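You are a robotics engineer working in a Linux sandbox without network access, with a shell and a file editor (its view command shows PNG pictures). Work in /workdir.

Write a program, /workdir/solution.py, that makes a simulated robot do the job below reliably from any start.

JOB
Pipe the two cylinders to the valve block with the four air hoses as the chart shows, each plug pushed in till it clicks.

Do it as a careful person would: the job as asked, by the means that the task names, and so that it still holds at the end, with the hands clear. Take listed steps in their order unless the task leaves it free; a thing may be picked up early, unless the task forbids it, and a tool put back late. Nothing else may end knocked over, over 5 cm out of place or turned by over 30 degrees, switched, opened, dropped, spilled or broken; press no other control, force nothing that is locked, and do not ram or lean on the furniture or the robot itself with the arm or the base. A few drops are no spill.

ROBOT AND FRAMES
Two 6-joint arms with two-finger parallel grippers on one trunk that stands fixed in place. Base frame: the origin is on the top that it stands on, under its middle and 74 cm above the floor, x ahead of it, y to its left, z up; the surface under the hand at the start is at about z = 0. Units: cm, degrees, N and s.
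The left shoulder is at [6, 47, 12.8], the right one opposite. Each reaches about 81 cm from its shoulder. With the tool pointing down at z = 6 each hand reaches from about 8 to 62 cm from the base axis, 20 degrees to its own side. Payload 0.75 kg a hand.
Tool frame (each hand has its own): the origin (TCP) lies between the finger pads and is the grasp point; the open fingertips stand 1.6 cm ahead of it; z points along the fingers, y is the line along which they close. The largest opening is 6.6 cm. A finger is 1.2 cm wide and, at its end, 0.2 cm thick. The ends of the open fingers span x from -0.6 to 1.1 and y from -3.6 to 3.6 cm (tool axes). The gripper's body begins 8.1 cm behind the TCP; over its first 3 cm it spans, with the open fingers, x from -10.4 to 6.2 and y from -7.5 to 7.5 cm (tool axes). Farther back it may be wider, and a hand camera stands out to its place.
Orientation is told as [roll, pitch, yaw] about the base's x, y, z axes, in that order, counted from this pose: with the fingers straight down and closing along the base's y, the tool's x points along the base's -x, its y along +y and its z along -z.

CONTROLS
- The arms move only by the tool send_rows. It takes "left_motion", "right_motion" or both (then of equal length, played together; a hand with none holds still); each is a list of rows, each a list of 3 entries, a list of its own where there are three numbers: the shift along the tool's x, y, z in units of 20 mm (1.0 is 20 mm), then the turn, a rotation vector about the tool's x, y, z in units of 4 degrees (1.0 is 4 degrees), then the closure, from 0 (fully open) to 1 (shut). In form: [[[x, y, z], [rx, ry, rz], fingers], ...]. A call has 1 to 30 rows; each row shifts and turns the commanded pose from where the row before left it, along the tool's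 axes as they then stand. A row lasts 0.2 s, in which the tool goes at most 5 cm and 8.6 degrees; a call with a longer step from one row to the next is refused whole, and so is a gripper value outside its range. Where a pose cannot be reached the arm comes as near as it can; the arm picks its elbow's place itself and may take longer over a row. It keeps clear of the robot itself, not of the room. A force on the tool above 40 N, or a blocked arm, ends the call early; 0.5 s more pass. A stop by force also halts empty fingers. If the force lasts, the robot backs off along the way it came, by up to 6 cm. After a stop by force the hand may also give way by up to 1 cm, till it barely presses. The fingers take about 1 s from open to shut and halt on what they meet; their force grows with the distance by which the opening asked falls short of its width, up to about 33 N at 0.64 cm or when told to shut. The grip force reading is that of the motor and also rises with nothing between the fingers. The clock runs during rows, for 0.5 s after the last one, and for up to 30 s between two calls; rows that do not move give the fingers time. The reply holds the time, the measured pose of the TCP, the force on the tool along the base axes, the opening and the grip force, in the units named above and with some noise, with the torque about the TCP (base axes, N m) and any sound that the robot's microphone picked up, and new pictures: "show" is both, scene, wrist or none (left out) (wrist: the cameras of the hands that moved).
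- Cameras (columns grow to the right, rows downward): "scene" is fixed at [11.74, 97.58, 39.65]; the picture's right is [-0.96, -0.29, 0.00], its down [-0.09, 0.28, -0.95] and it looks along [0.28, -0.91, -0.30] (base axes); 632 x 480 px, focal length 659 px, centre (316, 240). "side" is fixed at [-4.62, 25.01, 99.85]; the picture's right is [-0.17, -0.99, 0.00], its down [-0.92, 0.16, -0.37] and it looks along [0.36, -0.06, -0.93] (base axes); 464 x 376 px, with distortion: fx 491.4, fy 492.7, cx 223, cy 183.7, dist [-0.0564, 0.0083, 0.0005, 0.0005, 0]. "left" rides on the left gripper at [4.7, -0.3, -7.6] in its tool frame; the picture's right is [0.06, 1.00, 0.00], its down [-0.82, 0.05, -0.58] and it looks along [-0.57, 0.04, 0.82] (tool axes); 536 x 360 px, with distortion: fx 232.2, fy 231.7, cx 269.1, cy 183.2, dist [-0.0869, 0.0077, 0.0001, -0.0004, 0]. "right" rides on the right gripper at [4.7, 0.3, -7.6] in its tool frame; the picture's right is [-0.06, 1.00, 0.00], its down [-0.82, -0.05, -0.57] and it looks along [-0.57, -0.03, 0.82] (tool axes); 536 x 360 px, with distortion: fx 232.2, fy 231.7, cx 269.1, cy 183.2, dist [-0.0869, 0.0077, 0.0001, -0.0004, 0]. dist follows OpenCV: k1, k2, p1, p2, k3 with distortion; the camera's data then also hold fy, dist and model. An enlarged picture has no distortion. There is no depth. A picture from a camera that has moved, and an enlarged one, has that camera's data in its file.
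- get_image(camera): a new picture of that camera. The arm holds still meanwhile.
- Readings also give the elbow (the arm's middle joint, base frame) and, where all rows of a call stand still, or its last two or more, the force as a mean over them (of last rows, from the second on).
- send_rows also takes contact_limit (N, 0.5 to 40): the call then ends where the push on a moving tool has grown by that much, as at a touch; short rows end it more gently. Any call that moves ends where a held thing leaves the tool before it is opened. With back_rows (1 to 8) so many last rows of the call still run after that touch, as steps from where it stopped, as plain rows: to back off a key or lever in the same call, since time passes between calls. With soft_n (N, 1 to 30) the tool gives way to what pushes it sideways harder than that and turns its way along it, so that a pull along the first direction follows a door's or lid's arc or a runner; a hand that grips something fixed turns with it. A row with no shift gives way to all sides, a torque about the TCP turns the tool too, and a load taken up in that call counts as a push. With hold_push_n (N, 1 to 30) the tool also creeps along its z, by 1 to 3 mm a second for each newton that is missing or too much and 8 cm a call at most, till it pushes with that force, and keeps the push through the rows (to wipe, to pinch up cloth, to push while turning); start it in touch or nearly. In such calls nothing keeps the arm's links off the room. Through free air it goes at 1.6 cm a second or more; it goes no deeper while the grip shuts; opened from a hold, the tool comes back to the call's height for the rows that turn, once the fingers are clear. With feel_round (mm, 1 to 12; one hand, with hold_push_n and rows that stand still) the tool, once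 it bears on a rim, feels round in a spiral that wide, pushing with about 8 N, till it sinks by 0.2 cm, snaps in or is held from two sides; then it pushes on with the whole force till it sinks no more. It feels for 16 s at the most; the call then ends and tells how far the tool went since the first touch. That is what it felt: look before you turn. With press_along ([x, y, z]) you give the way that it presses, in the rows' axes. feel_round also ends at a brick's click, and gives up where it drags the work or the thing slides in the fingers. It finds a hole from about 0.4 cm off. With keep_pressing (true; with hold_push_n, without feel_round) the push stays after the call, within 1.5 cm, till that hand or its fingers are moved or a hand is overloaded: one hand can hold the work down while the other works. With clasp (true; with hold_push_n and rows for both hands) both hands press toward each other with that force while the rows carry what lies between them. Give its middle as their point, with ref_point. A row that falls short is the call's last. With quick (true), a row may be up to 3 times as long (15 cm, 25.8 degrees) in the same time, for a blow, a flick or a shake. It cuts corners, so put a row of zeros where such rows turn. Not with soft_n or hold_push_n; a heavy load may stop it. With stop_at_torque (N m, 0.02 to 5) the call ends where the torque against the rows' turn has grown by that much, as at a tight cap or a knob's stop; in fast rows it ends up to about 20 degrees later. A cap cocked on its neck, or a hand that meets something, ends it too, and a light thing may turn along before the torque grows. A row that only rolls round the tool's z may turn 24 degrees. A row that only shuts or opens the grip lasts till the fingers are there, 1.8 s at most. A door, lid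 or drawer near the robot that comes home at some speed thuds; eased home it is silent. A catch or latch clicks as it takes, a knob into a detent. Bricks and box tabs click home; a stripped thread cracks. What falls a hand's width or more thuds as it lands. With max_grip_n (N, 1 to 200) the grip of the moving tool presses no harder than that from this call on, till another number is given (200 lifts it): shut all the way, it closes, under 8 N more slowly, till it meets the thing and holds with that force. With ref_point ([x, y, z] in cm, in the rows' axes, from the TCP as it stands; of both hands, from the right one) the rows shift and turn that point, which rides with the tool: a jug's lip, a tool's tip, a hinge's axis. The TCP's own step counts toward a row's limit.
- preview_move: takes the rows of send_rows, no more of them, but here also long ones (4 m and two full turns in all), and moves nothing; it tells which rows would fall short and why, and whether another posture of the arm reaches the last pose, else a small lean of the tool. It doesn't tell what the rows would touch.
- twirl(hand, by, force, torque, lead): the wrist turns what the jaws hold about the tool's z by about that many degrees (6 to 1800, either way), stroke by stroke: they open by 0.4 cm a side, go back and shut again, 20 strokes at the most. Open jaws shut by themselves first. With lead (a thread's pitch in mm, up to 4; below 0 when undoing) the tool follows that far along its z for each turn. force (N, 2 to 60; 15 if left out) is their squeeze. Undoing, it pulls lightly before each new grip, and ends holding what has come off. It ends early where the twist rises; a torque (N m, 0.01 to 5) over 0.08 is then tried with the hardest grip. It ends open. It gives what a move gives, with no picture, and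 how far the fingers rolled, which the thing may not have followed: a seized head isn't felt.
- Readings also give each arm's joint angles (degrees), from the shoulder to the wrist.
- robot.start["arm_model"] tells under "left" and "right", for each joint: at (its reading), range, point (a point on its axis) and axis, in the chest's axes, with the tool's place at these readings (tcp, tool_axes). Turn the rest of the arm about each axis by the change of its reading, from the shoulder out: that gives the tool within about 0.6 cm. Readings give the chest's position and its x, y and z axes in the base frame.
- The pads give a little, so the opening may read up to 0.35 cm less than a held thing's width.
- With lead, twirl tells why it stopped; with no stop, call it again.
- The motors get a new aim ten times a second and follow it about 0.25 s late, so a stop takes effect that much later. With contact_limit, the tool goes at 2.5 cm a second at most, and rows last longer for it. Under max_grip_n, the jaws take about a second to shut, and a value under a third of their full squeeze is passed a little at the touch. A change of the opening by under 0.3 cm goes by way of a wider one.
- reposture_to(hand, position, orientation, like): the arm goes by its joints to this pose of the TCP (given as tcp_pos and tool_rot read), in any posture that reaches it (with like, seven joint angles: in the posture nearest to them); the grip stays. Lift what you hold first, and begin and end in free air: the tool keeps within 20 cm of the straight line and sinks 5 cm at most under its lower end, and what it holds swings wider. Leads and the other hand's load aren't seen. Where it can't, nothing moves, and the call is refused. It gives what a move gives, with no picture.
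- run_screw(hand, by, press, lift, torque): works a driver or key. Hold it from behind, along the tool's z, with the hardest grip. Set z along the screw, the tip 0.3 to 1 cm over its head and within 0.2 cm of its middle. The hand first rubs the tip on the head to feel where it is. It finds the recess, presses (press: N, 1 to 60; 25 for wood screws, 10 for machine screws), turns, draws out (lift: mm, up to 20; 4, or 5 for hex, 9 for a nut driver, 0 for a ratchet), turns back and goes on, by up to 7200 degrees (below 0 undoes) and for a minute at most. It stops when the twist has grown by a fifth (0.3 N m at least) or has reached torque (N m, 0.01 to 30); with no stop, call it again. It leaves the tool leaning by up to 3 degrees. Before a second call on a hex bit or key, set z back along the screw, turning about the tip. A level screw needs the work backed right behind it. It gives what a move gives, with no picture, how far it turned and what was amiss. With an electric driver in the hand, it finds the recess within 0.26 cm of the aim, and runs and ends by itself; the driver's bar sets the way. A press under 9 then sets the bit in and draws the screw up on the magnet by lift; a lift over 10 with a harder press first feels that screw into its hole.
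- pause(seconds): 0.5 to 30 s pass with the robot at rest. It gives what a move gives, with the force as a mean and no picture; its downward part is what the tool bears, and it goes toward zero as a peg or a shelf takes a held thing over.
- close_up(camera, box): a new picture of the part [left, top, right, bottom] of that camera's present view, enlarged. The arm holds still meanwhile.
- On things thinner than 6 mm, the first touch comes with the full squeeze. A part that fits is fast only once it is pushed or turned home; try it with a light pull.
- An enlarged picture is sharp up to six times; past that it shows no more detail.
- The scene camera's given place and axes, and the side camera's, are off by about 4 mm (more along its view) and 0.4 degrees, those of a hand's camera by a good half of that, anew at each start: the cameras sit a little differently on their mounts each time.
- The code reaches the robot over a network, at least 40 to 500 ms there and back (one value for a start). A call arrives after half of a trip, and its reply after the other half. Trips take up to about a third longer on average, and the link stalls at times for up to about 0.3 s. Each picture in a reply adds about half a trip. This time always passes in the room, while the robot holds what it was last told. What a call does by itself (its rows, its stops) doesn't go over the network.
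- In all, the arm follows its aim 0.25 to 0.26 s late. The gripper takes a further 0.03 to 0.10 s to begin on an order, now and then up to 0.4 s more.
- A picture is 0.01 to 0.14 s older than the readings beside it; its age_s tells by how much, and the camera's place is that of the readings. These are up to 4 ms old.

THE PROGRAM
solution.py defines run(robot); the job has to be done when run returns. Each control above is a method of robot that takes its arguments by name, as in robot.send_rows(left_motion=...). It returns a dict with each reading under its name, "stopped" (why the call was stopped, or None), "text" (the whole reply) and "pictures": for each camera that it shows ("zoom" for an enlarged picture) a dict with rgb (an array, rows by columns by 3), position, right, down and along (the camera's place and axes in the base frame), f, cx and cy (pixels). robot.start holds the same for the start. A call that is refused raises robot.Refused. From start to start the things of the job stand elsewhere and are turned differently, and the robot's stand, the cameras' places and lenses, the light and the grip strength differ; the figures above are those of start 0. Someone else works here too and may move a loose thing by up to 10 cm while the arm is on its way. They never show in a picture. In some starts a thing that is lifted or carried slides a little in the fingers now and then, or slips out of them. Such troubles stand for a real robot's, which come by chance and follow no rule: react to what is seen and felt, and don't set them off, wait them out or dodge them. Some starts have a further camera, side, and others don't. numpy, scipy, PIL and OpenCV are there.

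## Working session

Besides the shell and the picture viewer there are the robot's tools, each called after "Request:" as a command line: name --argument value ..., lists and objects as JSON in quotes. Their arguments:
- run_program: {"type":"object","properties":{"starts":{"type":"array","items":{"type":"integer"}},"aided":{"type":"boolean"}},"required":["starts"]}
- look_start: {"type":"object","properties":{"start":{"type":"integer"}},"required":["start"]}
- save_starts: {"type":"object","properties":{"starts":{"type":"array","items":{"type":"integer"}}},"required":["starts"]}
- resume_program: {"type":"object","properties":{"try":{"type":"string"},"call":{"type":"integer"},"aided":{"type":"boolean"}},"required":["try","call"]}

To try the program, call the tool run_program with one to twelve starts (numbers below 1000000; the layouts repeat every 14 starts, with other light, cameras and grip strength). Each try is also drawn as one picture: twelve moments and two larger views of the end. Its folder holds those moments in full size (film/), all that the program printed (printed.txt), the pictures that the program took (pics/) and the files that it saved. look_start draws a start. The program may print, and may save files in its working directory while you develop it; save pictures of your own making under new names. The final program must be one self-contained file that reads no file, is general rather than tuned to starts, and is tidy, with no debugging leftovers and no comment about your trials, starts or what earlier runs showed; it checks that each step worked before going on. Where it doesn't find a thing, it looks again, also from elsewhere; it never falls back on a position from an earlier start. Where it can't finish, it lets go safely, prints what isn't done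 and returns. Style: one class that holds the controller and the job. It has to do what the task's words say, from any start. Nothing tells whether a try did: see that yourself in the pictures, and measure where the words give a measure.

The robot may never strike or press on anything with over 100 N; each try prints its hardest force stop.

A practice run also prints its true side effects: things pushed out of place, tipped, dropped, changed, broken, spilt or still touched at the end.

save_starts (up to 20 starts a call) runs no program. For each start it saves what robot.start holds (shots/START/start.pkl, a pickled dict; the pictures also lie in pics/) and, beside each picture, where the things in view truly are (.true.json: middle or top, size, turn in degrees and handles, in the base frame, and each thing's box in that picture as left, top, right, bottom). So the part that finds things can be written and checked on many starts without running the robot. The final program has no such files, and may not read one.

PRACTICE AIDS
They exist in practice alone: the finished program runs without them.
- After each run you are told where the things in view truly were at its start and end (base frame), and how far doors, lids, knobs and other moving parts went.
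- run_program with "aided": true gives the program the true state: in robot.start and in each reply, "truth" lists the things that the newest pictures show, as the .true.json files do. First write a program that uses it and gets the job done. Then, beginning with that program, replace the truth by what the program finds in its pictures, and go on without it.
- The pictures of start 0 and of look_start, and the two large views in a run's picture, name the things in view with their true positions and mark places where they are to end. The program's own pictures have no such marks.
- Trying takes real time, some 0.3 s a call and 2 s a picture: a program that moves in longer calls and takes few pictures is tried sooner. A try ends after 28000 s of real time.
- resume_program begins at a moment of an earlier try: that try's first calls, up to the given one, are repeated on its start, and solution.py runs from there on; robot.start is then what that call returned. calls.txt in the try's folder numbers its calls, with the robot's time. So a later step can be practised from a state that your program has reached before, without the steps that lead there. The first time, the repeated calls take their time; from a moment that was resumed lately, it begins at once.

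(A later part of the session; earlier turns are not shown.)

```bash
cd /workdir/dev; cat p4_job.py
```

```text
from p3_arm import *


class Job(Arm):

    # The chart

    def on_chart(self, spots):
        """Points of the board, given as (to the left, up the board)."""
        return self.chart_place + np.insert(spots, 0, 0, axis=-1) @ (self.chart_axes @ spin(1, CHART_LEAN)).T

    def sight_chart(self, view):
        """Finds the chart by its eight dots and returns the colour of each port, or None."""
        inks = np.dstack([cv2.GaussianBlur(tint(view.rgb, colour)[1], (0, 0), view.focal[0] / 130) for colour in COLOURS])
        probes = np.array(list(CHART_DOTS.values()))[:, None] + [[0, 0], [0.9, 0.9], [0.9, -0.9], [-0.9, 0.9], [-0.9, -0.9]]
        local = (self.on_chart(probes) - self.chart_place).reshape(-1, 3)
        best = np.zeros(3)
        for reach, count in ((np.array([9, 9, 24]), 25), (np.array([1, 1, 4]), 11)):
            trials = best + lattice(*np.c_[-reach, reach], (count, count, count))
            turns = Rotation.from_rotvec(trials * UP, degrees=True).as_matrix()
            points = self.chart_place + (trials * (1 - UP))[:, None] + local @ turns.transpose(0, 2, 1)
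            seen = sample(inks, project(view, points)).reshape(len(trials), 2, 4, 5, 4)
            dots = seen[..., 0, :] - seen[..., 1:, :].mean(-2)
            winner = dots.max(2).sum((1, 2)).argmax()
            best = trials[winner]
        picks = [linear_sum_assignment(-group) for group in dots[winner]]
        weakest = min(group[pick].min() for group, pick in zip(dots[winner], picks))
        self.note('chart', best, round(weakest, 2))
        if weakest < 0.3:
            return None
        self.chart_place, self.chart_axes = self.chart_place + best * (1 - UP), spin(2, best[2]) @ self.chart_axes
        return dict(zip(CHART_DOTS, (COLOURS[k] for pick in picks for k in pick[1])))

    def read_chart(self):
        for spot in CHART_POSES:
            if self.posture(*self.over_plate(*spot)) is not None:
                self.travel(self.over_plate(*spot))
                colours = self.sight_chart(self.look(self.on_chart(np.array([0.0, 17.0])), 1.4))
                if colours:
                    return colours
        raise RuntimeError('the chart could not be read')

    # Taking a plug

    def fingers_in(self, view):
        return view.tool[0] + finger_points(self.now['left_gripper_width']) @ view.tool[1].T

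    def loose_plugs(self, view, colour):
        corners = self.on_chart(lattice((-CHART_HALF_WIDTH, CHART_HALF_WIDTH), (0.6, CHART_LENGTH), (0, 0), (9, 9, 1))[:, :2])
        ports = [self.port(name) + box_corners([-0.9, 0.9, -0.9, 0.9, -0.5, 2.8 * (name in self.seated)]) for name in PORTS]
        hidden = np.maximum(covered(view, [corners, *ports]), covered(view, self.fingers_in(view), 3))
        fittings = covered(view, [self.origin + box_corners(box) @ self.plate_axes.T for box in FITTINGS])
        self.dbg = hidden
        return find_lying_plugs(view, colour, hidden, fittings)

    def plan_grasp(self, centre, along, angles=(GRIP_ANGLE, 65, 55)):
        """The easiest way to take a lying plug, or None. The jaws may stand skew; they turn the plug as they shut."""
        best = None
        for skew in (0, 12, -12, 22, -22, 32, -32, 42, -42):
            opening = 2.0 + abs(skew) * 0.04
            aim = spin(2, skew) @ along
            for angle in angles:
                for lean in (0, 8, -8, 16, -16):
                    cost = abs(angle - angles[0]) * 0.15 + lean ** 2 * 0.012 + abs(skew) * 0.1
                    axes = turn(aim, lean) @ grip_axes(aim, np.cross(aim, UP), angle)
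                    place = centre - along * 0.15 - axes[:, 2] * GRIP_AHEAD
                    if best and cost > best.cost or any(self.posture(place + UP * z, axes) is None for z in (0, 7)):
                        continue
                    body, fingers = self.room(place, axes, opening)
                    cost += 3 * max(0, 1.4 - body) + 3 * max(0, 0.6 - fingers)
                    if body > 0.5 and fingers > -0.1 and (best is None or cost < best.cost):
                        best = SimpleNamespace(cost=cost, place=place, axes=axes, opening=opening, skew=skew, angle=angle)
        return best

    def rise(self):
        place, axes = self.pose()
        for height in (TRAVEL_HEIGHT, 14, 11):
            goal = np.r_[place[:2], height]
            if place[2] < height - 1 and self.posture(goal, axes) is not None:
                return [(goal, axes)]
        return []

    def measure_lying(self, colour, centre, along, doubt):
        view = self.look(centre, 3)
        hulls = [cv2.convexHull(project(view, finger[:12]).astype(np.float32)) for finger in self.fingers_in(view)]
        fit = fit_lying_plug(view, colour, centre, along, doubt, hulls)
        self.note('lying', fit.centre, fit.along, round(fit.support, 2), view=view, fits=[fit])
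        return fit if fit.support > 0.25 else None

    def close_in(self, colour, centre, along):
        """Brings the open hand over a plug and measures it from there. It may have been moved meanwhile."""
        self.closure = 0.0
        for _ in range(4):
            grasp = self.plan_grasp(centre, along)
            if grasp is None:
                return None
            self.travel(*self.rise() * int(np.linalg.norm(self.pose()[0] - centre) > 12), (grasp.place + UP * 7, grasp.axes))
            seen = [(score - 0.03 * np.linalg.norm(at - centre), at, way)
                    for score, at, way in self.loose_plugs(self.look(), colour)]
            score, at, way = max(seen, key=lambda plug: plug[0], default=(0, centre, along))
            self.note('near', round(score, 2), at, way)
            if score < 0.55:
                return None
            if np.linalg.norm(at - centre) < 2 and angle_between(way, along) < 25:
                return self.measure_lying(colour, at, way, 0.6)
            centre, along = at, way
        return None

    def check_hold(self, colour, view=None):
        """Measures the plug between the fingers."""
        if not 0.95 < self.now['left_gripper_width'] < 1.4:
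            raise RuntimeError('the plug is not between the fingers')
        view = self.in_hand(view or self.look(self.where(HELD_CENTRE), 2.5))
        fit = fit_held_plug(view, colour, *((self.held.centre, self.held.along) if self.held else (HELD_CENTRE, HELD_ALONG)))
        fit.tip = fit.centre + fit.along * PLUG_HALF
        self.note('held', fit.centre - HELD_CENTRE, round(angle_between(fit.along, UP), 1), round(fit.along[1] * 57, 1), round(fit.support, 2), view=view, fits=[fit])
        if fit.support < 0.15:
            raise RuntimeError('the plug is not seen between the fingers')
        self.held = fit

    def take(self, colour, plug):
        along = unit(plug.along * (1 - UP))
        grasp = self.plan_grasp(plug.centre, along)
        if grasp is None:
            raise RuntimeError('the plug is out of reach')
        self.note('grasp', round(grasp.cost, 1), grasp.skew, grasp.angle)
        self.closure = 1 - grasp.opening / FULL_OPENING
        self.line(grasp.place + UP * 2.2, grasp.axes, step=1.0)
        plug = self.measure_lying(colour, plug.centre, along, 0.3) or plug
        aim = np.r_[plug.centre[:2], max(plug.centre[2], PLUG_RADIUS)] - along * 0.15
        between = UP * GRIP_AHEAD
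        self.creep(between, aim + UP * 1.4, within=0.1, tries=3)
        for height in (0.6, -0.1, -0.2):
            self.nudge(between, aim + UP * height - self.where(between))
        self.note('down', self.where(between) - aim)
        self.grip(0)
        self.draw_clear()
        self.shift(UP * 7)
        self.check_hold(colour)

    def draw_clear(self):
        pass

    def fetch(self, colour):
        """Looks for a loose plug of a colour from one place after another and takes it. Of two, the left one."""
        mistaken = []
        for spot in SURVEY_POSES:
            if self.posture(*self.over_plate(*spot)) is None:
                continue
            self.closure = 0.0
            self.travel(*self.rise(), self.over_plate(*spot))
            choice = []
            for score, centre, along in self.loose_plugs(self.look(), colour)[:4]:
                grasp = self.plan_grasp(centre, along)
                self.note('plug', round(score, 2), (centre - self.origin) @ self.plate_axes, round(heading_of(along)), grasp and round(grasp.cost, 1))
                if grasp and score > 0.7 and all(np.linalg.norm(centre - other) > 1 for other in mistaken):
                    choice.append((min(score, 1.05) + 0.003 * centre[1] - 0.02 * grasp.cost, centre, along))
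            if choice:
                _, centre, along = max(choice, key=lambda plug: plug[0])
                plug = self.close_in(colour, centre, along)
                if plug:
                    return self.take(colour, plug)
                mistaken.append(centre)
        raise RuntimeError(f'no loose {colour} plug was found within reach')

    def first_reachable(self, poses):
        for pose in poses:
            if self.posture(*pose) is not None and min(self.room(*pose, 3)) > 1:
                return [pose]
        return []

    def swing_tail(self, name):
        """Poses that let the hose hang and then trail, so that its free end comes to lie where the hand can take it."""
        axes = self.pose()[1]
        x, y, z, heading = {'1': (10, 31, 42, 68), 'LIFT DOWN': (16, 26, 37, 52)}.get(name, (16, 26, 37, 44))
        trail = np.array(PORTS[name]) + level(heading)[:2] * 16
        poses = self.first_reachable((self.on_plate(13 + dx, 30, 20), axes) for dx in (0, 3, 6))
        for spot in ((x - 3, y + 2, z, -20, 18), (x, y, z, 45, 22), (*trail, 22, 40, 22)):
            poses += self.first_reachable(self.over_plate(*np.add(spot, (dx, 0, 0, 0, tilt)))
                                          for dx in (0, 2, 4, 7) for tilt in (0, 8, 16))
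        return poses

    # Plugging in

    def entry_axes(self, heading):
        return grip_axes(-UP, np.cross(UP, level(heading))) @ grip_axes(self.held.along, np.eye(3)[1]).T

    def plan_entry(self, name):
        """The heading of the hand for pushing the held plug straight down into a port."""
        best = None
        wanted = -100 if name.startswith('LID') else -25
        for heading in range(-120, 46, 5):
            axes = self.entry_axes(heading)
            place = self.port(name) + UP * 1.2 - axes @ self.held.centre
            back = place - axes[:, 2] * 4
            postures = [self.posture(spot, axes) for spot in (place, back, back + UP * 9, place + UP * 10)]
            if any(q is None for q in postures):
                continue
            body, fingers = self.room(place, axes, 2.4)
            cost = (abs(heading - wanted) * 0.02 + 2 * max(0, 2.5 - body) + 3 * max(0, 0.6 - fingers)
                    + max(0, 1.5 - self.room(back, axes, 2.4)[0]) + 0.1 * max(0, 35 - postures[0][4]))
            if body > 0.3 and fingers > 0 and (best is None or cost < best[0]):
                best = cost, heading
        self.note('entry', name, best)
        if best is None:
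            raise RuntimeError('the plug sits too awkwardly in the fingers')
        return best[1]

    def hover(self, top, heading, height):
        axes = self.entry_axes(heading)
        return top + UP * height - axes @ self.held.tip, axes

    def sight_port(self, name, top, doubt):
        """Measures the held plug and the port under it in one picture and returns the port's middle."""
        view = self.look((self.where(self.held.centre - self.held.along) + top) / 2, 2.2)
        self.check_hold(self.wanted[name], view)
        fit = fit_port(view, top, doubt, self.held.hulls)
        self.note('port', fit.centre - self.port(name), round(fit.support, 2), 'tip', self.where(self.held.tip) - fit.centre, 'tilt', self.pose()[1] @ self.held.along * 57, view=view, fits=[self.held, fit])
        return fit.centre if fit.support > 0.3 else top

    def push(self, top):
        """Lowers the pin into the port and presses it home. Tells how it ended."""
        tip, clicks = self.held.tip, self.clicks
        for _ in range(3):
            self.nudge(tip, (top - self.where(tip)) * (1 - UP) - UP * 0.3)
        if (top - self.where(tip))[2] < 0.25:
            self.nudge(tip, -UP * 0.3)
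            if (top - self.where(tip))[2] < 0.25:
                return 'rim'
        for _ in range(12):
            if self.clicks > clicks or self.force()[2] > 24:
                break
            self.nudge(tip, (top - self.where(tip) + 0.04 * self.force()) * (1 - UP) - UP * 0.4)
        return 'home' if self.clicks > clicks else 'stuck'

    def ease(self):
        for _ in range(4):
            if np.linalg.norm(self.force()) < 4.5:
                break
            self.nudge(self.held.tip, self.force() * 0.08)

    def insert(self, name, via):
        heading = self.plan_entry(name)
        top = self.port(name)
        place, axes = self.hover(top, heading, 9)
        self.travel(*via, (place - level(heading) * 2, axes))
        self.check_hold(self.wanted[name])
        heading = self.plan_entry(name)
        self.line(*self.hover(top, heading, 1.8), step=2.0)
        for _ in range(4):
            top = self.sight_port(name, top, 0.8)
            if angle_between(self.pose()[1] @ self.held.along, -UP) > 3:
                self.line(*self.hover(top, self.plan_entry(name), 1.2), step=1.0)
            self.creep(self.held.tip, top + UP * 0.7, within=0.15, tries=3)
            top = self.sight_port(name, top, 0.3)
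            self.creep(self.held.tip, top + UP * 0.4)
            self.note('aim', self.where(self.held.tip) - top)
            outcome = self.push(top)
            self.note('RESULT', name, outcome, self.where(self.held.tip) - top)
            self.ease()
            if outcome == 'home':
                break
            self.sight_port(name, top, 0.3)
            self.creep(self.held.tip, top + UP * 1.4, within=0.3, tries=4)
        else:
            raise RuntimeError(f'the plug did not click into {name}')
        self.look(self.where(self.held.tip), 2.2)
        self.seated[name] = self.wanted[name]
        self.held = None
        self.grip(2.4)
        self.shift(-self.pose()[1][:, 2] * 4, step=1.5)
        self.look(top + UP, 2)
        self.shift(UP * 9)

    # The job

    def let_go(self):
        """Lays down what the hand may hold and leaves it open, in free air."""
        self.held = None
        self.grip(3)
        self.shift(UP * 6)

    def connect(self, name):
        colour = self.wanted[name]
        self.fetch(colour)
        self.insert(name, self.rise() if colour in self.seated.values() else self.swing_tail(name))

    def run(self):
        self.send('right', poses_between(self.reading('right'), (np.array([25, -40, 25.0]), FINGERS_DOWN), 3), 0.0)
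        self.find_plate()
        self.wanted = self.read_chart()
        for name in ORDER:
            for _ in range(3):
                try:
                    self.connect(name)
                    break
                except RuntimeError as trouble:
                    self.note('TROUBLE', trouble)
                    self.let_go()
        self.closure = 0.0
        for spot in ((-1, 8, 26, 0, -5), (-10, 6, 24, -20, 30), (8, 0, 24, 0, -15)):
            for pose in self.first_reachable([self.over_plate(*spot)]):
                self.travel(pose)
                self.look()
        print('DONE', self.seated, self.pops)
```

```bash
cd /workdir/dev; cat devlog.py off2.py fits.py tag.py lay.py; ls /workdir /workdir/tries 2>/dev/null
```

```text
import sys,pickle,inspect,os
from p4_job import *
np.set_printoptions(precision=2,suppress=True,linewidth=170,legacy='1.25')
SKIP={'call','send','follow','line','shift','grip','nudge','travel','look','<lambda>','<genexpr>','<listcomp>'}
def overlay(v,fits,txt):
    im=np.clip((np.maximum(v.rgb,0)/255)**.7*255,0,255).astype(np.uint8).copy()
    for f in fits:
        for h in f.hulls: cv2.polylines(im,[(h*16).astype(np.int32)],True,(0,255,0),1,cv2.LINE_AA,4)
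    cv2.putText(im,txt,(3,15),0,.5,(255,0,255),2);return im
class Logged:
    def __init__(s,robot): s.log=[];s.fits=[];s.truth=[];super().__init__(robot)
    def note(s,*w,view=None,fits=()):
        print('    >',*w)
        if view is not None: s.fits.append((len(s.log),w[0],cv2.imencode('.jpg',overlay(view,fits,f'{len(s.log)} {w[0]}')[...,::-1])[1]))
    def call(s,name,**k):
        st=[];f=sys._getframe(1)
        while f:
            if f.f_code.co_name not in SKIP and '/dev/' in f.f_code.co_filename: st.append(f.f_code.co_name)
            f=f.f_back
        o=super().call(name,**k);o=dict(o);o['tag']='<'.join(st[:2]);o['call']=name;o['args']=k;o['cal']=s.calibration;o['seated']=dict(s.seated);s.log.append(o)
        ex=[l[:70] for l in o['text'].split('\n') if l.startswith(('heard','the left tool went'))]
        if 'left_tcp_pos' in o and name!='get_image':
            p,R=s.pose();print(len(s.log),o['tag'],o['time'],((p-s.origin)@s.plate_axes),'F',o['left_ft_force'],'w',o['left_gripper_width'],(o['stopped'] or '')[:90],ex or '')
        else:
            T=o.get('truth') or [];P=s.where(HELD_CENTRE);tr=[t for t in T if t['name'].endswith('plug') and 'hose' in t['name']]
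            ch=[(t['centre'],t['yaw']) for t in T if t['name']=='air line chart' and abs(t['yaw']+90)>.5]
            row=min((18.3,23.3,28.3),key=lambda r:abs(r-s.origin[0]));P=(P-s.origin)@s.plate_axes
            tr=sorted(((t['name'].split()[0],(np.array(t['centre'])-[row,15,0]).round(1),t['tilt']) for t in tr),key=lambda t:np.linalg.norm(t[1]-P))[:1]
            print(len(s.log),'PIC',o['tag'],*tr,ch or '',ex or '')
        return o
    def go(s):
        try: s.run()
        finally: pickle.dump(s.log,open('log.pkl','wb'));pickle.dump(s.fits,open('fits.pkl','wb'))
class X(Logged,Job): pass
from devlog import *
import glob
from lib import mont,load
def logof(run): return pickle.load(open(sorted(glob.glob(f'/workdir/runs/{run}*'))[0]+'/log.pkl','rb'))
def restore(run,cls=Job):
    L=logof(run);n=int(sorted(glob.glob(f'/workdir/runs/{run}*'))[0].split('start')[1]);a=cls(SimpleNamespace(start=load(n%14)));a.note=lambda *w,**k:None
    a.gains=grey_gains([o for o in L if o.get('pictures')][1]['pictures']['left']['rgb'])
    a.adopt(L[-1]['cal']);a.chart_place,a.chart_axes=a.on_plate(CHART_EDGE,0),a.plate_axes
    return a,L
def at(a,L,i):
    a.now=[x for x in L[:i] if 'left_gripper_width' in x][-1];a.seated=L[i-1]['seated'];a.adopt(L[i-1]['cal'])
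    return a.view_of(list(L[i-1]['pictures'].values())[0])
import sys,re
from lib import *
a=sys.argv;F=pickle.load(open(sorted(glob.glob(f'/workdir/runs/{a[1]}*'))[0]+'/fits.pkl','rb'))
lo,hi=map(int,a[3].split(':'));crop=len(a)>5
ims=[cv2.imdecode(j,1)[...,::-1] for i,k,j in F if re.search(a[2],k) and lo<=i<=hi]
if crop: ims=[np.vstack([im[:20,:200],im[:,168:368]]) for im in ims]
print(len(ims));mont(ims[:int(a[4])*(3 if not crop else 3)],int(a[4]),'/workdir/v/a.png')
import sys,re
from lib import *
def pics(run,pat,cam=None):
    L=pickle.load(open(sorted(glob.glob(f'/workdir/runs/{run}*'))[0]+'/log.pkl','rb'))
    for i,o in enumerate(L):
        if re.search(pat,o['tag']):
            for k,p in o.get('pictures',{}).items():
                if cam is None or k in cam: yield i+1,o,k,p
if __name__=='__main__':
    ims=[];a=sys.argv
    lo,hi=(map(int,a[5].split(':')) if len(a)>5 else (0,9999))
    for i,o,k,p in pics(a[1],a[2],a[3].split(',')):
        if not lo<=i<=hi: continue
        im=p['rgb'].copy()
        if k=='scene': im=im[:400,100:520].copy()
        cv2.putText(im,f"{i} {o['tag']}",(3,15),0,.55,(255,0,255),2);ims.append(im)
    mont(ims[:16],int(a[4]),'/workdir/v/a.png');print(len(ims))
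from lib import *
import sys
def things(n):
    T=[]
    for f in sorted(glob.glob(f'/workdir/shots/{n}/pics/*.true.json')):
        j=json.load(open(f)); T+=j if isinstance(j,list) else j['things']
    return T
if __name__=='__main__':
    T=things(0);seen=set()
    for t in T:
        if t['name'] not in seen: seen.add(t['name']);print({k:v for k,v in t.items() if k not in('box',)})
    ims=[]
    for n in range(14):
        im=load(n)['pictures']['scene']['rgb'][200:470,20:460].copy();cv2.putText(im,str(n),(3,20),0,.7,(255,0,255),2);ims.append(im)
    mont(ims,4,'/workdir/v/a.png')
/workdir:
dev
pics
runs
shots
solution.py
start0
v
```

```bash
cd /workdir; ls runs; ls runs/014*; cat dev/lib.py; cat dev/servo1.py; nproc; free -g
```

```text
002_start0
003_start7
004_start7
005_start7
006_start7
007_start13
007_start7
008_start13
009_start13
010_start13
011_start1
011_start10
012_start1
012_start10
012_start4
013_start0
013_start10
014_start7
calls.txt
film
film.png
fits.pkl
log.pkl
pics
printed.txt
solution.py
import numpy as np, cv2, pickle, json, glob
from scipy.spatial.transform import Rotation as Rot
from scipy.optimize import least_squares
np.set_printoptions(precision=2,suppress=True,linewidth=160)
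R0=np.diag([-1.,1,-1])
def rmat(rpy): return Rot.from_euler('xyz',rpy,degrees=True).as_matrix()@R0
def rpy(R): return Rot.from_matrix(R@R0).as_euler('xyz',degrees=True)
def rv(v): return Rot.from_rotvec(v).as_matrix()
def unit(v): v=np.asarray(v,float); return v/np.linalg.norm(v)
class Cam:
    def __init__(s,p):
        s.rgb=p.get('rgb'); s.t=np.array(p['position'],float)
        M=np.array([p['right'],p['down'],p['along']],float).T
        u,_,vt=np.linalg.svd(M); s.R=u@vt
        s.f=np.array([p['f'],p.get('fy',p['f'])]); s.c=np.array([p['cx'],p['cy']],float)
        s.d=np.array(p.get('dist',[0]*5),float)
    def dist(s,n):
        x,y=n[...,0],n[...,1]; r=x*x+y*y; k1,k2,p1,p2,k3=s.d
        g=1+r*(k1+r*(k2+r*k3))
        return np.stack([x*g+2*p1*x*y+p2*(r+2*x*x),y*g+p1*(r+2*y*y)+2*p2*x*y],-1)
    def proj(s,P,R=None,t=None):
        q=(np.asarray(P,float)-(s.t if t is None else t))@(s.R if R is None else R)
        return s.dist(q[...,:2]/q[...,2:])*s.f+s.c
    def ray(s,uv):
        m=(np.asarray(uv,float)-s.c)/s.f; n=m.copy()
        for _ in range(15): n=n+(m-s.dist(n))
        d=np.concatenate([n,np.ones(n.shape[:-1]+(1,))],-1)@s.R.T
        return d/np.linalg.norm(d,axis=-1,keepdims=True)
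    def onz(s,uv,z):
        d=s.ray(uv); return s.t+d*((z-s.t[2])/d[...,2:])
def loadpic(path):
    p=json.load(open(path+'.json')); p['rgb']=cv2.imread(path+'.png')[:,:,::-1].copy(); return p
def load(s): return pickle.load(open(f'/workdir/shots/{s}/start.pkl','rb'))
def mont(ims,cols,path):
    h=max(i.shape[0] for i in ims); w=max(i.shape[1] for i in ims)
    rows=(len(ims)+cols-1)//cols
    M=np.zeros((rows*h,cols*w,3),np.uint8)
    for k,i in enumerate(ims):
        if i.ndim==2: i=np.dstack([i]*3)
        M[k//cols*h:k//cols*h+i.shape[0],k%cols*w:k%cols*w+i.shape[1]]=i
    cv2.imwrite(path,M[:,:,::-1])
def ortho(c,z,x0=10,x1=60,y0=-25,y1=55,s=8):
    X,Y=np.meshgrid(np.arange(x1,x0,-1/s),np.arange(y1,y0,-1/s),indexing='ij')
    uv=c.proj(np.stack([X,Y,np.full_like(X,z)],-1)).astype(np.float32)
    return cv2.remap(c.rgb,uv[...,0],uv[...,1],cv2.INTER_LINEAR)
from p3_arm import *
import pickle,sys
np.set_printoptions(precision=2,suppress=True,linewidth=200,floatmode='fixed')
def rd(o):
    return np.array(o['left_tcp_pos']),Rotation.from_euler('xyz',o['left_tool_rot'],degrees=True).as_matrix()@FINGERS_DOWN
def jac(q):
    p,R=forward(q);J=[]
    for d in np.eye(6)*.01:
        p2,R2=forward(q+d);J.append(np.r_[(p2-p)/100,R@np.radians(turn_between(R,R2))]/np.radians(.01))
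    return np.array(J)
def table(run):
    L=pickle.load(open(f'/workdir/runs/{run}/log.pkl','rb'));C=None;out=[]
    for i,o in enumerate(L):
        if o['call']!='send_rows': continue
        if C is None: C=rd(o)
        for d,r,g in o['args'].get('left_motion',[]): C=(C[0]+C[1]@d*2,C[1]@turn(r,4))
        q=inverse(*rd(o));tau=jac(q)@np.r_[o['left_ft_force'],o['left_wrist_torque']]
        out.append(dict(i=i+1,tag=o['tag'],q=q,c=inverse(*C),tau=tau,n=len(o['args'].get('left_motion',[])),F=np.array(o['left_ft_force']),ja=np.array(o['left_joint angles'])[[0,1,3,4,5,6]]))
    return out
if __name__=='__main__':
    T=table('014_start7');pickle.dump(T,open('/tmp/T.pkl','wb'))
    for a,b in zip(T,T[1:]):
        if 44<b['i']<100: print(b['i'],b['tag'][:6],'dc',b['c']-a['c'],'dq',b['q']-a['q'],'e',b['c']-b['q'],'tau',b['tau'])
2
               total        used        free      shared  buff/cache   available
Mem:               3           0           3           0           0           3
Swap:              0           0           0
```

```bash
cd /workdir; grep -n "" runs/014*/printed.txt | sed -n 1,150p | cut -c1-220
```

```text
1:1 run<go 3.6 [14.51 19.81 22.98] F [0.0, 0.1, 0.8] w 6.58  
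2:2 find_plate<run 6.3 [-0.89  1.9  29.58] F [-0.4, 3.0, -1.5] w 6.58  
3:3 PIC find_plate<run ('yellow', array([17.7, 21.4,  0.6]), 90)  
4:4 find_plate<run 7.9 [ 4.96  1.96 29.93] F [-3.5, 4.1, -3.7] w 6.58  
5:5 PIC find_plate<run ('yellow', array([17.7, 21.4,  0.6]), 90)  
6:    > ports 7 0.23 [-0.1  -0.08 -2.42  0.06 -0.02 -0.    0.   -0.02 -0.01 -0.01  0.   29.87 15.24 -1.39]
7:6 find_plate<run 10.4 [ 2.86  8.73 20.25] F [-0.2, -1.1, 0.4] w 6.58  
8:7 PIC find_plate<run ('yellow', array([12.7, 21.4,  0.6]), 90)  
9:    > ports 5 0.2 [-0.01 -0.01 -0.79  1.32  2.24  0.04 -0.02 -0.17 -0.02 -0.1  -0.01 28.33 15.35  0.51]
10:8 find_plate<run 12.8 [ 2.96 -5.81 19.73] F [-3.3, 7.0, -2.9] w 6.58  
11:9 PIC find_plate<run ('black', array([ 16.8, -16.7,   0.7]), 90)  
12:    > ports 7 0.2 [ 0.42 -0.35 -0.51  1.16  1.95  0.4   0.05 -0.25  0.06 -0.2  -0.02 28.01 14.98  0.14]
13:10 find_plate<run 15.7 [ 2.95  1.09 19.72] F [3.6, -2.8, 1.2] w 6.58  
14:11 PIC find_plate<run ('black', array([ 16.8, -16.7,   0.7]), 90)  
15:    > ports 6 0.21 [ 0.31  0.19 -0.59  0.71  2.08  0.54  0.26 -0.37  0.16 -0.23 -0.04 27.94 15.13  0.22]
16:12 find_plate<run 18.8 [ 5.05  4.03 22.15] F [-4.7, 2.9, -3.1] w 6.58  
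17:13 PIC find_plate<run ('yellow', array([12.7, 21.4,  0.6]), 90)  
18:    > ports 6 0.22 [ 0.33  0.15 -0.64  0.63  2.09  0.56  0.31 -0.36  0.09 -0.17 -0.05 27.96 15.17  0.22]
19:14 find_plate<run 22.5 [-4.99  9.14 23.02] F [1.1, -5.3, 1.5] w 6.58  
20:15 PIC find_plate<run ('yellow', array([12.7, 21.4,  0.6]), 90)  
21:    > ports 5 0.27 [ 0.39  0.07 -0.73  0.59  2.06  0.49  0.32 -0.38  0.1  -0.11 -0.05 28.09 15.16  0.2 ]
22:16 find_plate<run 24.6 [-12.05  10.08  28.85] F [0.0, 0.1, -2.6] w 6.58  
23:17 PIC find_plate<run ('yellow', array([12.7, 21.4,  0.6]), 90)  
24:    > ports 5 0.31 [ 0.4   0.06 -0.73  0.57  2.04  0.47  0.33 -0.38  0.15 -0.09 -0.05 28.11 15.15  0.19]
25:    > calibrated 7 0.3 [ 0.38  0.07 -0.73  0.55  2.12  0.49  0.36 -0.37  0.16 -0.09  0.03 28.1  15.15  0.2 ]
26:18 read_chart<run 27.7 [ 2.    3.06 23.99] F [0.2, -0.8, 2.6] w 6.58  
27:19 PIC read_chart<run ('yellow', array([12.7, 21.4,  0.6]), 90)  
28:    > chart [-2.05 -0.75  4.  ] 0.29
29:20 read_chart<run 29.8 [ 4.04  8.06 22.11] F [0.9, -3.8, 0.6] w 6.58  
30:21 PIC read_chart<run ('yellow', array([12.7, 21.4,  0.6]), 90)  
31:    > chart [-2.25 -0.55  5.2 ] 0.17
32:22 read_chart<run 32.1 [ 5.92 -0.1  25.64] F [-1.4, 4.2, -1.6] w 6.58  
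33:23 PIC read_chart<run ('black', array([ 16.8, -16.7,   0.7]), 90)  
34:    > chart [-1.85 -0.55  2.4 ] 0.26
35:24 read_chart<run 34.9 [-0.03 13.94 26.21] F [0.9, -2.3, 2.0] w 6.58  
36:25 PIC read_chart<run ('yellow', array([12.7, 21.4,  0.6]), 90)  
37:    > chart [-2.45 -0.2   4.8 ] 0.36
38:26 fetch<connect 38.8 [13.08 18.94 28.54] F [-5.0, 1.6, -3.7] w 6.58  
39:27 PIC fetch<connect ('yellow', array([12.7, 21.4,  0.6]), 90)  
40:    > plug 0.98 [16.42 25.2   0.65] 88 0.0
41:    > plug 0.68 [ 16.75 -17.2    0.65] 72 7.0
42:    > plug 0.51 [ 3.07 53.09  0.65] -104 0.0
43:28 close_in<fetch 43.6 [16.31 24.42  8.74] F [1.2, -0.3, 0.9] w 6.58  
44:29 PIC close_in<fetch ('black', array([16.5, 25.3,  0.7]), 90)  
45:    > near 0.89 [44.76 40.5   0.65] [0.03 1.   0.  ]
46:30 PIC measure_lying<close_in ('black', array([16.5, 25.3,  0.7]), 90)  
47:    > lying [44.53 40.43  0.42] [-0.01  1.   -0.  ] 0.56
48:    > grasp 0.0 0 60
49:31 take<fetch 46.6 [16.58 24.33  3.75] F [0.9, -0.4, 1.8] w 2.04  
50:32 PIC measure_lying<take ('black', array([16.5, 25.3,  0.7]), 90)  
51:    > lying [44.57 40.44  0.42] [-0.01  1.   -0.  ] 0.55
52:33 creep<take 47.9 [16.48 24.57  3.05] F [-3.4, 1.2, 1.2] w 2.04  
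53:34 creep<take 48.9 [16.7  24.48  2.99] F [-4.7, 1.7, 0.0] w 2.04  
54:35 creep<take 49.8 [16.69 24.4   3.01] F [2.2, -2.2, -0.6] w 2.04  
55:36 take<fetch 50.7 [16.54 24.47  2.32] F [-3.0, 1.8, -0.2] w 2.04  
56:37 take<fetch 51.6 [16.52 24.44  1.5 ] F [-4.0, 2.0, 1.2] w 2.04  
57:38 take<fetch 52.5 [16.53 24.43  1.48] F [-4.5, 1.3, 0.1] w 2.04  
58:    > down [-0.06 -0.03 -0.19]
59:39 take<fetch 53.6 [16.57 24.44  1.49] F [-3.3, 1.1, 2.0] w 1.17  
60:40 take<fetch 54.9 [16.72 24.45  7.84] F [0.1, -0.2, -2.7] w 1.17  
61:41 PIC check_hold<take ('black', array([16.6, 25.3,  7. ]), 90)  
62:    > held [0.11 0.   0.14] 59.2 -0.2 0.51
63:    > entry LIFT DOWN (0.3078198122644208, -30)
64:42 insert<connect 63.0 [15.7  20.63 34.88] F [1.1, -0.3, 1.1] w 1.18  
65:43 insert<connect 68.2 [  2.93 -14.76  16.47] F [1.6, -6.5, -1.5] w 1.17  
66:44 PIC check_hold<insert ('black', array([  3.6, -15.3,  15.7]), 1)  
67:    > held [ 0.13 -0.01  0.19] 56.7 -0.7 0.41
68:    > entry LIFT DOWN (0.06773553306785696, -25)
69:45 insert<connect 70.2 [  4.38 -16.     9.81] F [-1.6, 3.1, 0.1] w 1.17  
70:46 PIC sight_port<insert ('black', array([  5.2, -16.5,   8.9]), 4)  
71:    > held [ 0.1  -0.01  0.25] 55.5 -0.9 0.4
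72:    > port [ 0.88 -0.3  -0.4 ] 0.8 tip [-1.02  0.28  2.38] tilt [  1.02  -0.67 -56.99]
73:47 creep<insert 71.7 [  5.21 -16.26   8.67] F [-1.7, 4.0, 1.3] w 1.17  
74:48 creep<insert 72.6 [  5.52 -16.29   8.13] F [-1.7, 5.1, 1.0] w 1.17  
75:49 PIC sight_port<insert ('black', array([  6.3, -16.7,   7.3]), 4)  
76:    > held [ 0.11 -0.01  0.23] 55.8 -0.9 0.42
77:    > port [ 0.84 -0.31 -0.35] 0.9 tip [0.13 0.09 0.65] tilt [  0.53   0.56 -56.99]
78:50 creep<insert 74.1 [  5.56 -16.48   7.97] F [-1.7, 4.9, 0.9] w 1.17  
79:51 creep<insert 75.0 [  5.59 -16.46   7.99] F [0.8, -0.5, -1.4] w 1.17  
80:52 creep<insert 75.9 [  5.51 -16.48   7.96] F [1.0, -2.1, -1.4] w 1.17  
81:53 creep<insert 76.8 [  5.34 -16.39   7.74] F [1.1, -3.9, -0.9] w 1.17  
82:54 creep<insert 77.8 [  5.32 -16.35   7.69] F [-0.5, -0.1, -2.0] w 1.17  
83:55 creep<insert 78.6 [  5.34 -16.37   7.74] F [-0.3, 0.1, -2.7] w 1.17  
84:    > aim [-0.06  0.04  0.25]
85:56 push<insert 79.6 [  5.35 -16.44   7.81] F [-1.4, 5.0, 0.5] w 1.17  
86:57 push<insert 80.5 [  5.42 -16.5    7.66] F [-2.5, 4.3, 2.2] w 1.17  
87:58 push<insert 81.4 [  5.42 -16.52   7.65] F [-2.5, 2.6, 5.1] w 1.17  
88:59 push<insert 82.3 [  5.48 -16.66   7.63] F [-3.1, 7.6, 7.2] w 1.17  
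89:    > RESULT LIFT DOWN rim [ 0.1  -0.24  0.15]
90:60 ease<insert 83.2 [  5.26 -16.23   7.61] F [2.0, -6.3, -0.7] w 1.17  
91:61 ease<insert 84.1 [  5.3  -16.41   7.66] F [-1.8, 3.7, 1.8] w 1.17  
92:62 PIC sight_port<insert ('black', array([  6.1, -16.8,   6.8]), 6)  
93:    > held [ 0.1  -0.    0.23] 57.7 -0.4 0.43
94:    > port [ 0.87 -0.29 -0.32] 0.65 tip [-0.18  0.03  0.14] tilt [ -1.02   2.27 -56.95]
95:63 creep<insert 85.6 [  5.46 -16.39   8.31] F [0.7, -4.9, -1.6] w 1.17  
96:64 PIC sight_port<insert ('black', array([  6.2, -16.8,   7.4]), 6)  
97:    > held [ 0.12 -0.    0.21] 59.3 -0.3 0.43
98:    > port [ 0.78 -0.27 -0.34] 0.94 tip [0.01 0.05 0.82] tilt [ -2.14   2.58 -56.9 ]
99:    > entry LIFT DOWN (0.17954255056239446, -30)
100:65 insert<connect 87.3 [  5.41 -16.26   8.78] F [2.3, -6.2, -2.5] w 1.19  
101:66 creep<insert 88.2 [  5.3  -16.25   8.58] F [-0.4, 1.5, 1.2] w 1.19  
102:67 creep<insert 89.1 [  5.47 -16.18   8.3 ] F [-0.5, 0.0, 2.2] w 1.19  
103:68 PIC sight_port<insert ('black', array([  6.2, -16.7,   7.3]), 3)  
104:    > held [ 0.1  -0.    0.23] 57.6 -0.2 0.45
105:    > port [ 0.79 -0.34 -0.38] 0.96 tip [0.15 0.04 0.91] tilt [  1.21  -0.82 -56.98]
106:69 creep<insert 90.4 [  5.42 -16.05   7.62] F [-1.2, 2.8, 2.3] w 1.19  
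107:70 creep<insert 91.3 [  5.39 -16.1    7.67] F [-0.5, 1.3, -1.5] w 1.19  
108:71 creep<insert 92.3 [  5.24 -16.29   7.77] F [0.0, 2.1, -1.3] w 1.19  
109:72 creep<insert 93.2 [  5.27 -16.42   7.92] F [-0.5, 0.5, -1.5] w 1.19  
110:73 creep<insert 94.1 [  5.32 -16.35   7.89] F [-0.5, -1.4, -0.6] w 1.19  
111:74 creep<insert 95.0 [  5.32 -16.32   7.86] F [0.3, -4.1, -0.5] w 1.19  
112:    > aim [-0.02 -0.08  0.46]
113:75 push<insert 95.9 [  5.42 -16.25   7.63] F [-1.3, 0.0, 1.7] w 1.19  
114:76 push<insert 96.8 [  5.42 -16.26   7.62] F [-1.0, 1.9, 4.8] w 1.19  
115:77 push<insert 97.7 [  5.44 -16.3    7.63] F [-2.1, 2.2, 6.8] w 1.19  
116:78 push<insert 98.6 [  5.45 -16.33   7.62] F [-3.5, 6.3, 9.4] w 1.19  
117:    > RESULT LIFT DOWN rim [ 0.12 -0.07  0.22]
118:79 ease<insert 99.5 [  5.2  -15.83   7.61] F [2.9, -6.4, 1.7] w 1.19  
119:80 ease<insert 100.4 [  5.27 -16.02   7.58] F [-2.1, 6.1, 3.8] w 1.19  
120:81 ease<insert 101.3 [  5.11 -15.89   7.56] F [1.6, -6.1, -1.2] w 1.19  
121:82 ease<insert 102.2 [  5.15 -16.01   7.52] F [-2.8, 3.6, 1.5] w 1.19  
122:83 PIC sight_port<insert ('black', array([  5.9, -16.5,   6.7]), 5)  
123:    > held [ 0.12 -0.    0.19] 60.6 0.0 0.45
124:    > port [ 0.83 -0.4  -0.25] 0.78 tip [-0.38  0.4  -0.01] tilt [ -1.52   1.83 -56.95]
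125:84 creep<insert 103.6 [  5.31 -16.21   8.02] F [0.2, -0.7, -3.5] w 1.19  
126:85 creep<insert 104.6 [  5.62 -16.27   8.94] F [-0.1, -1.9, -2.9] w 1.19  
127:86 PIC sight_port<insert ('black', array([  6.4, -16.8,   8.2]), 3)  
128:    > held [0.1  0.   0.24] 58.8 0.0 0.44
129:    > port [ 0.78 -0.34 -0.29] 0.92 tip [ 0.29 -0.07  1.47] tilt [  0.52  -0.84 -56.99]
130:87 creep<insert 106.0 [  5.52 -16.32   8.95] F [-0.8, -0.9, 1.3] w 1.19  
131:88 creep<insert 106.9 [  5.41 -16.15   8.21] F [-1.0, -0.2, 1.0] w 1.19  
132:89 PIC sight_port<insert ('black', array([  6.1, -16.7,   7.3]), 4)  
133:    > held [ 0.09 -0.    0.24] 58.1 0.0 0.45
134:    > port [ 0.8  -0.35 -0.28] 0.96 tip [0.07 0.1  0.72] tilt [  0.85  -0.31 -56.99]
135:90 creep<insert 108.4 [  5.35 -16.09   7.69] F [-1.0, 4.6, 0.8] w 1.19  
136:91 creep<insert 109.3 [  5.37 -16.33   7.89] F [-1.9, 3.7, 0.7] w 1.19  
137:92 creep<insert 110.2 [  5.33 -16.26   7.81] F [0.8, -1.0, -1.4] w 1.19  
138:    > aim [-0.02  0.01  0.31]
139:93 push<insert 111.1 [  5.37 -16.38   7.66] F [-0.5, 2.0, 1.7] w 1.19  
140:94 push<insert 112.0 [  5.34 -16.37   7.58] F [0.2, 0.5, 4.8] w 1.19  
141:95 push<insert 112.9 [  5.35 -16.39   7.57] F [-1.8, 2.2, 6.6] w 1.19  
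142:96 push<insert 113.9 [  5.37 -16.42   7.56] F [-3.4, 7.2, 8.6] w 1.19  
143:    > RESULT LIFT DOWN rim [ 0.04 -0.14  0.07]
144:97 ease<insert 114.8 [  4.95 -16.03   7.53] F [3.5, -10.2, -0.5] w 1.2  
145:98 ease<insert 115.7 [  5.23 -16.3    7.51] F [-3.1, 9.7, 3.9] w 1.2  
146:99 ease<insert 116.7 [  4.93 -16.03   7.56] F [3.6, -10.5, -2.0] w 1.16  
147:100 ease<insert 117.6 [  5.11 -16.53   7.58] F [-1.1, 5.5, 1.5] w 1.15  
148:101 PIC sight_port<insert ('black', array([  5.8, -17.1,   6.8]), 1)  
149:    > held [ 0.14 -0.01  0.09] 56.9 -0.4 0.42
150:    > port [ 1.1  -0.52 -0.33] 0.68 tip [-0.64 -0.05  0.17] tilt [  1.58  -0.53 -56.98]
```

```bash
cd /workdir/dev; python fits.py 014 port 40:400 4; sed -n 1,30p ../runs/014*/calls.txt | cut -c1-200; ls ../runs/014*/pics | head; du -sh ../runs; df -h /workdir | tail -1
```

```text
43
1 3.6 s send_rows
2 6.3 s send_rows
3 6.5 s get_image
4 7.9 s send_rows
5 8.0 s get_image
6 10.4 s send_rows
7 10.6 s get_image
8 12.8 s send_rows
9 12.9 s get_image
10 15.7 s send_rows
11 15.8 s get_image
12 18.8 s send_rows
13 18.9 s get_image
14 22.5 s send_rows
15 22.7 s get_image
16 24.6 s send_rows
17 24.8 s get_image
18 27.7 s send_rows
19 27.9 s close_up
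20 29.8 s send_rows
21 30.0 s close_up
22 32.1 s send_rows
23 32.3 s close_up
24 34.9 s send_rows
25 35.1 s close_up
26 38.8 s send_rows
27 38.9 s get_image
28 43.6 s send_rows
29 43.8 s get_image
30 44.4 s close_up
000_left.json
000_left.png
000_right.json
000_right.png
000_scene.json
000_scene.png
000_side.json
000_side.png
004_left.json
004_left.png
1.1G	../runs
/dev/vda        252G  2.6G   79G   4% /
```

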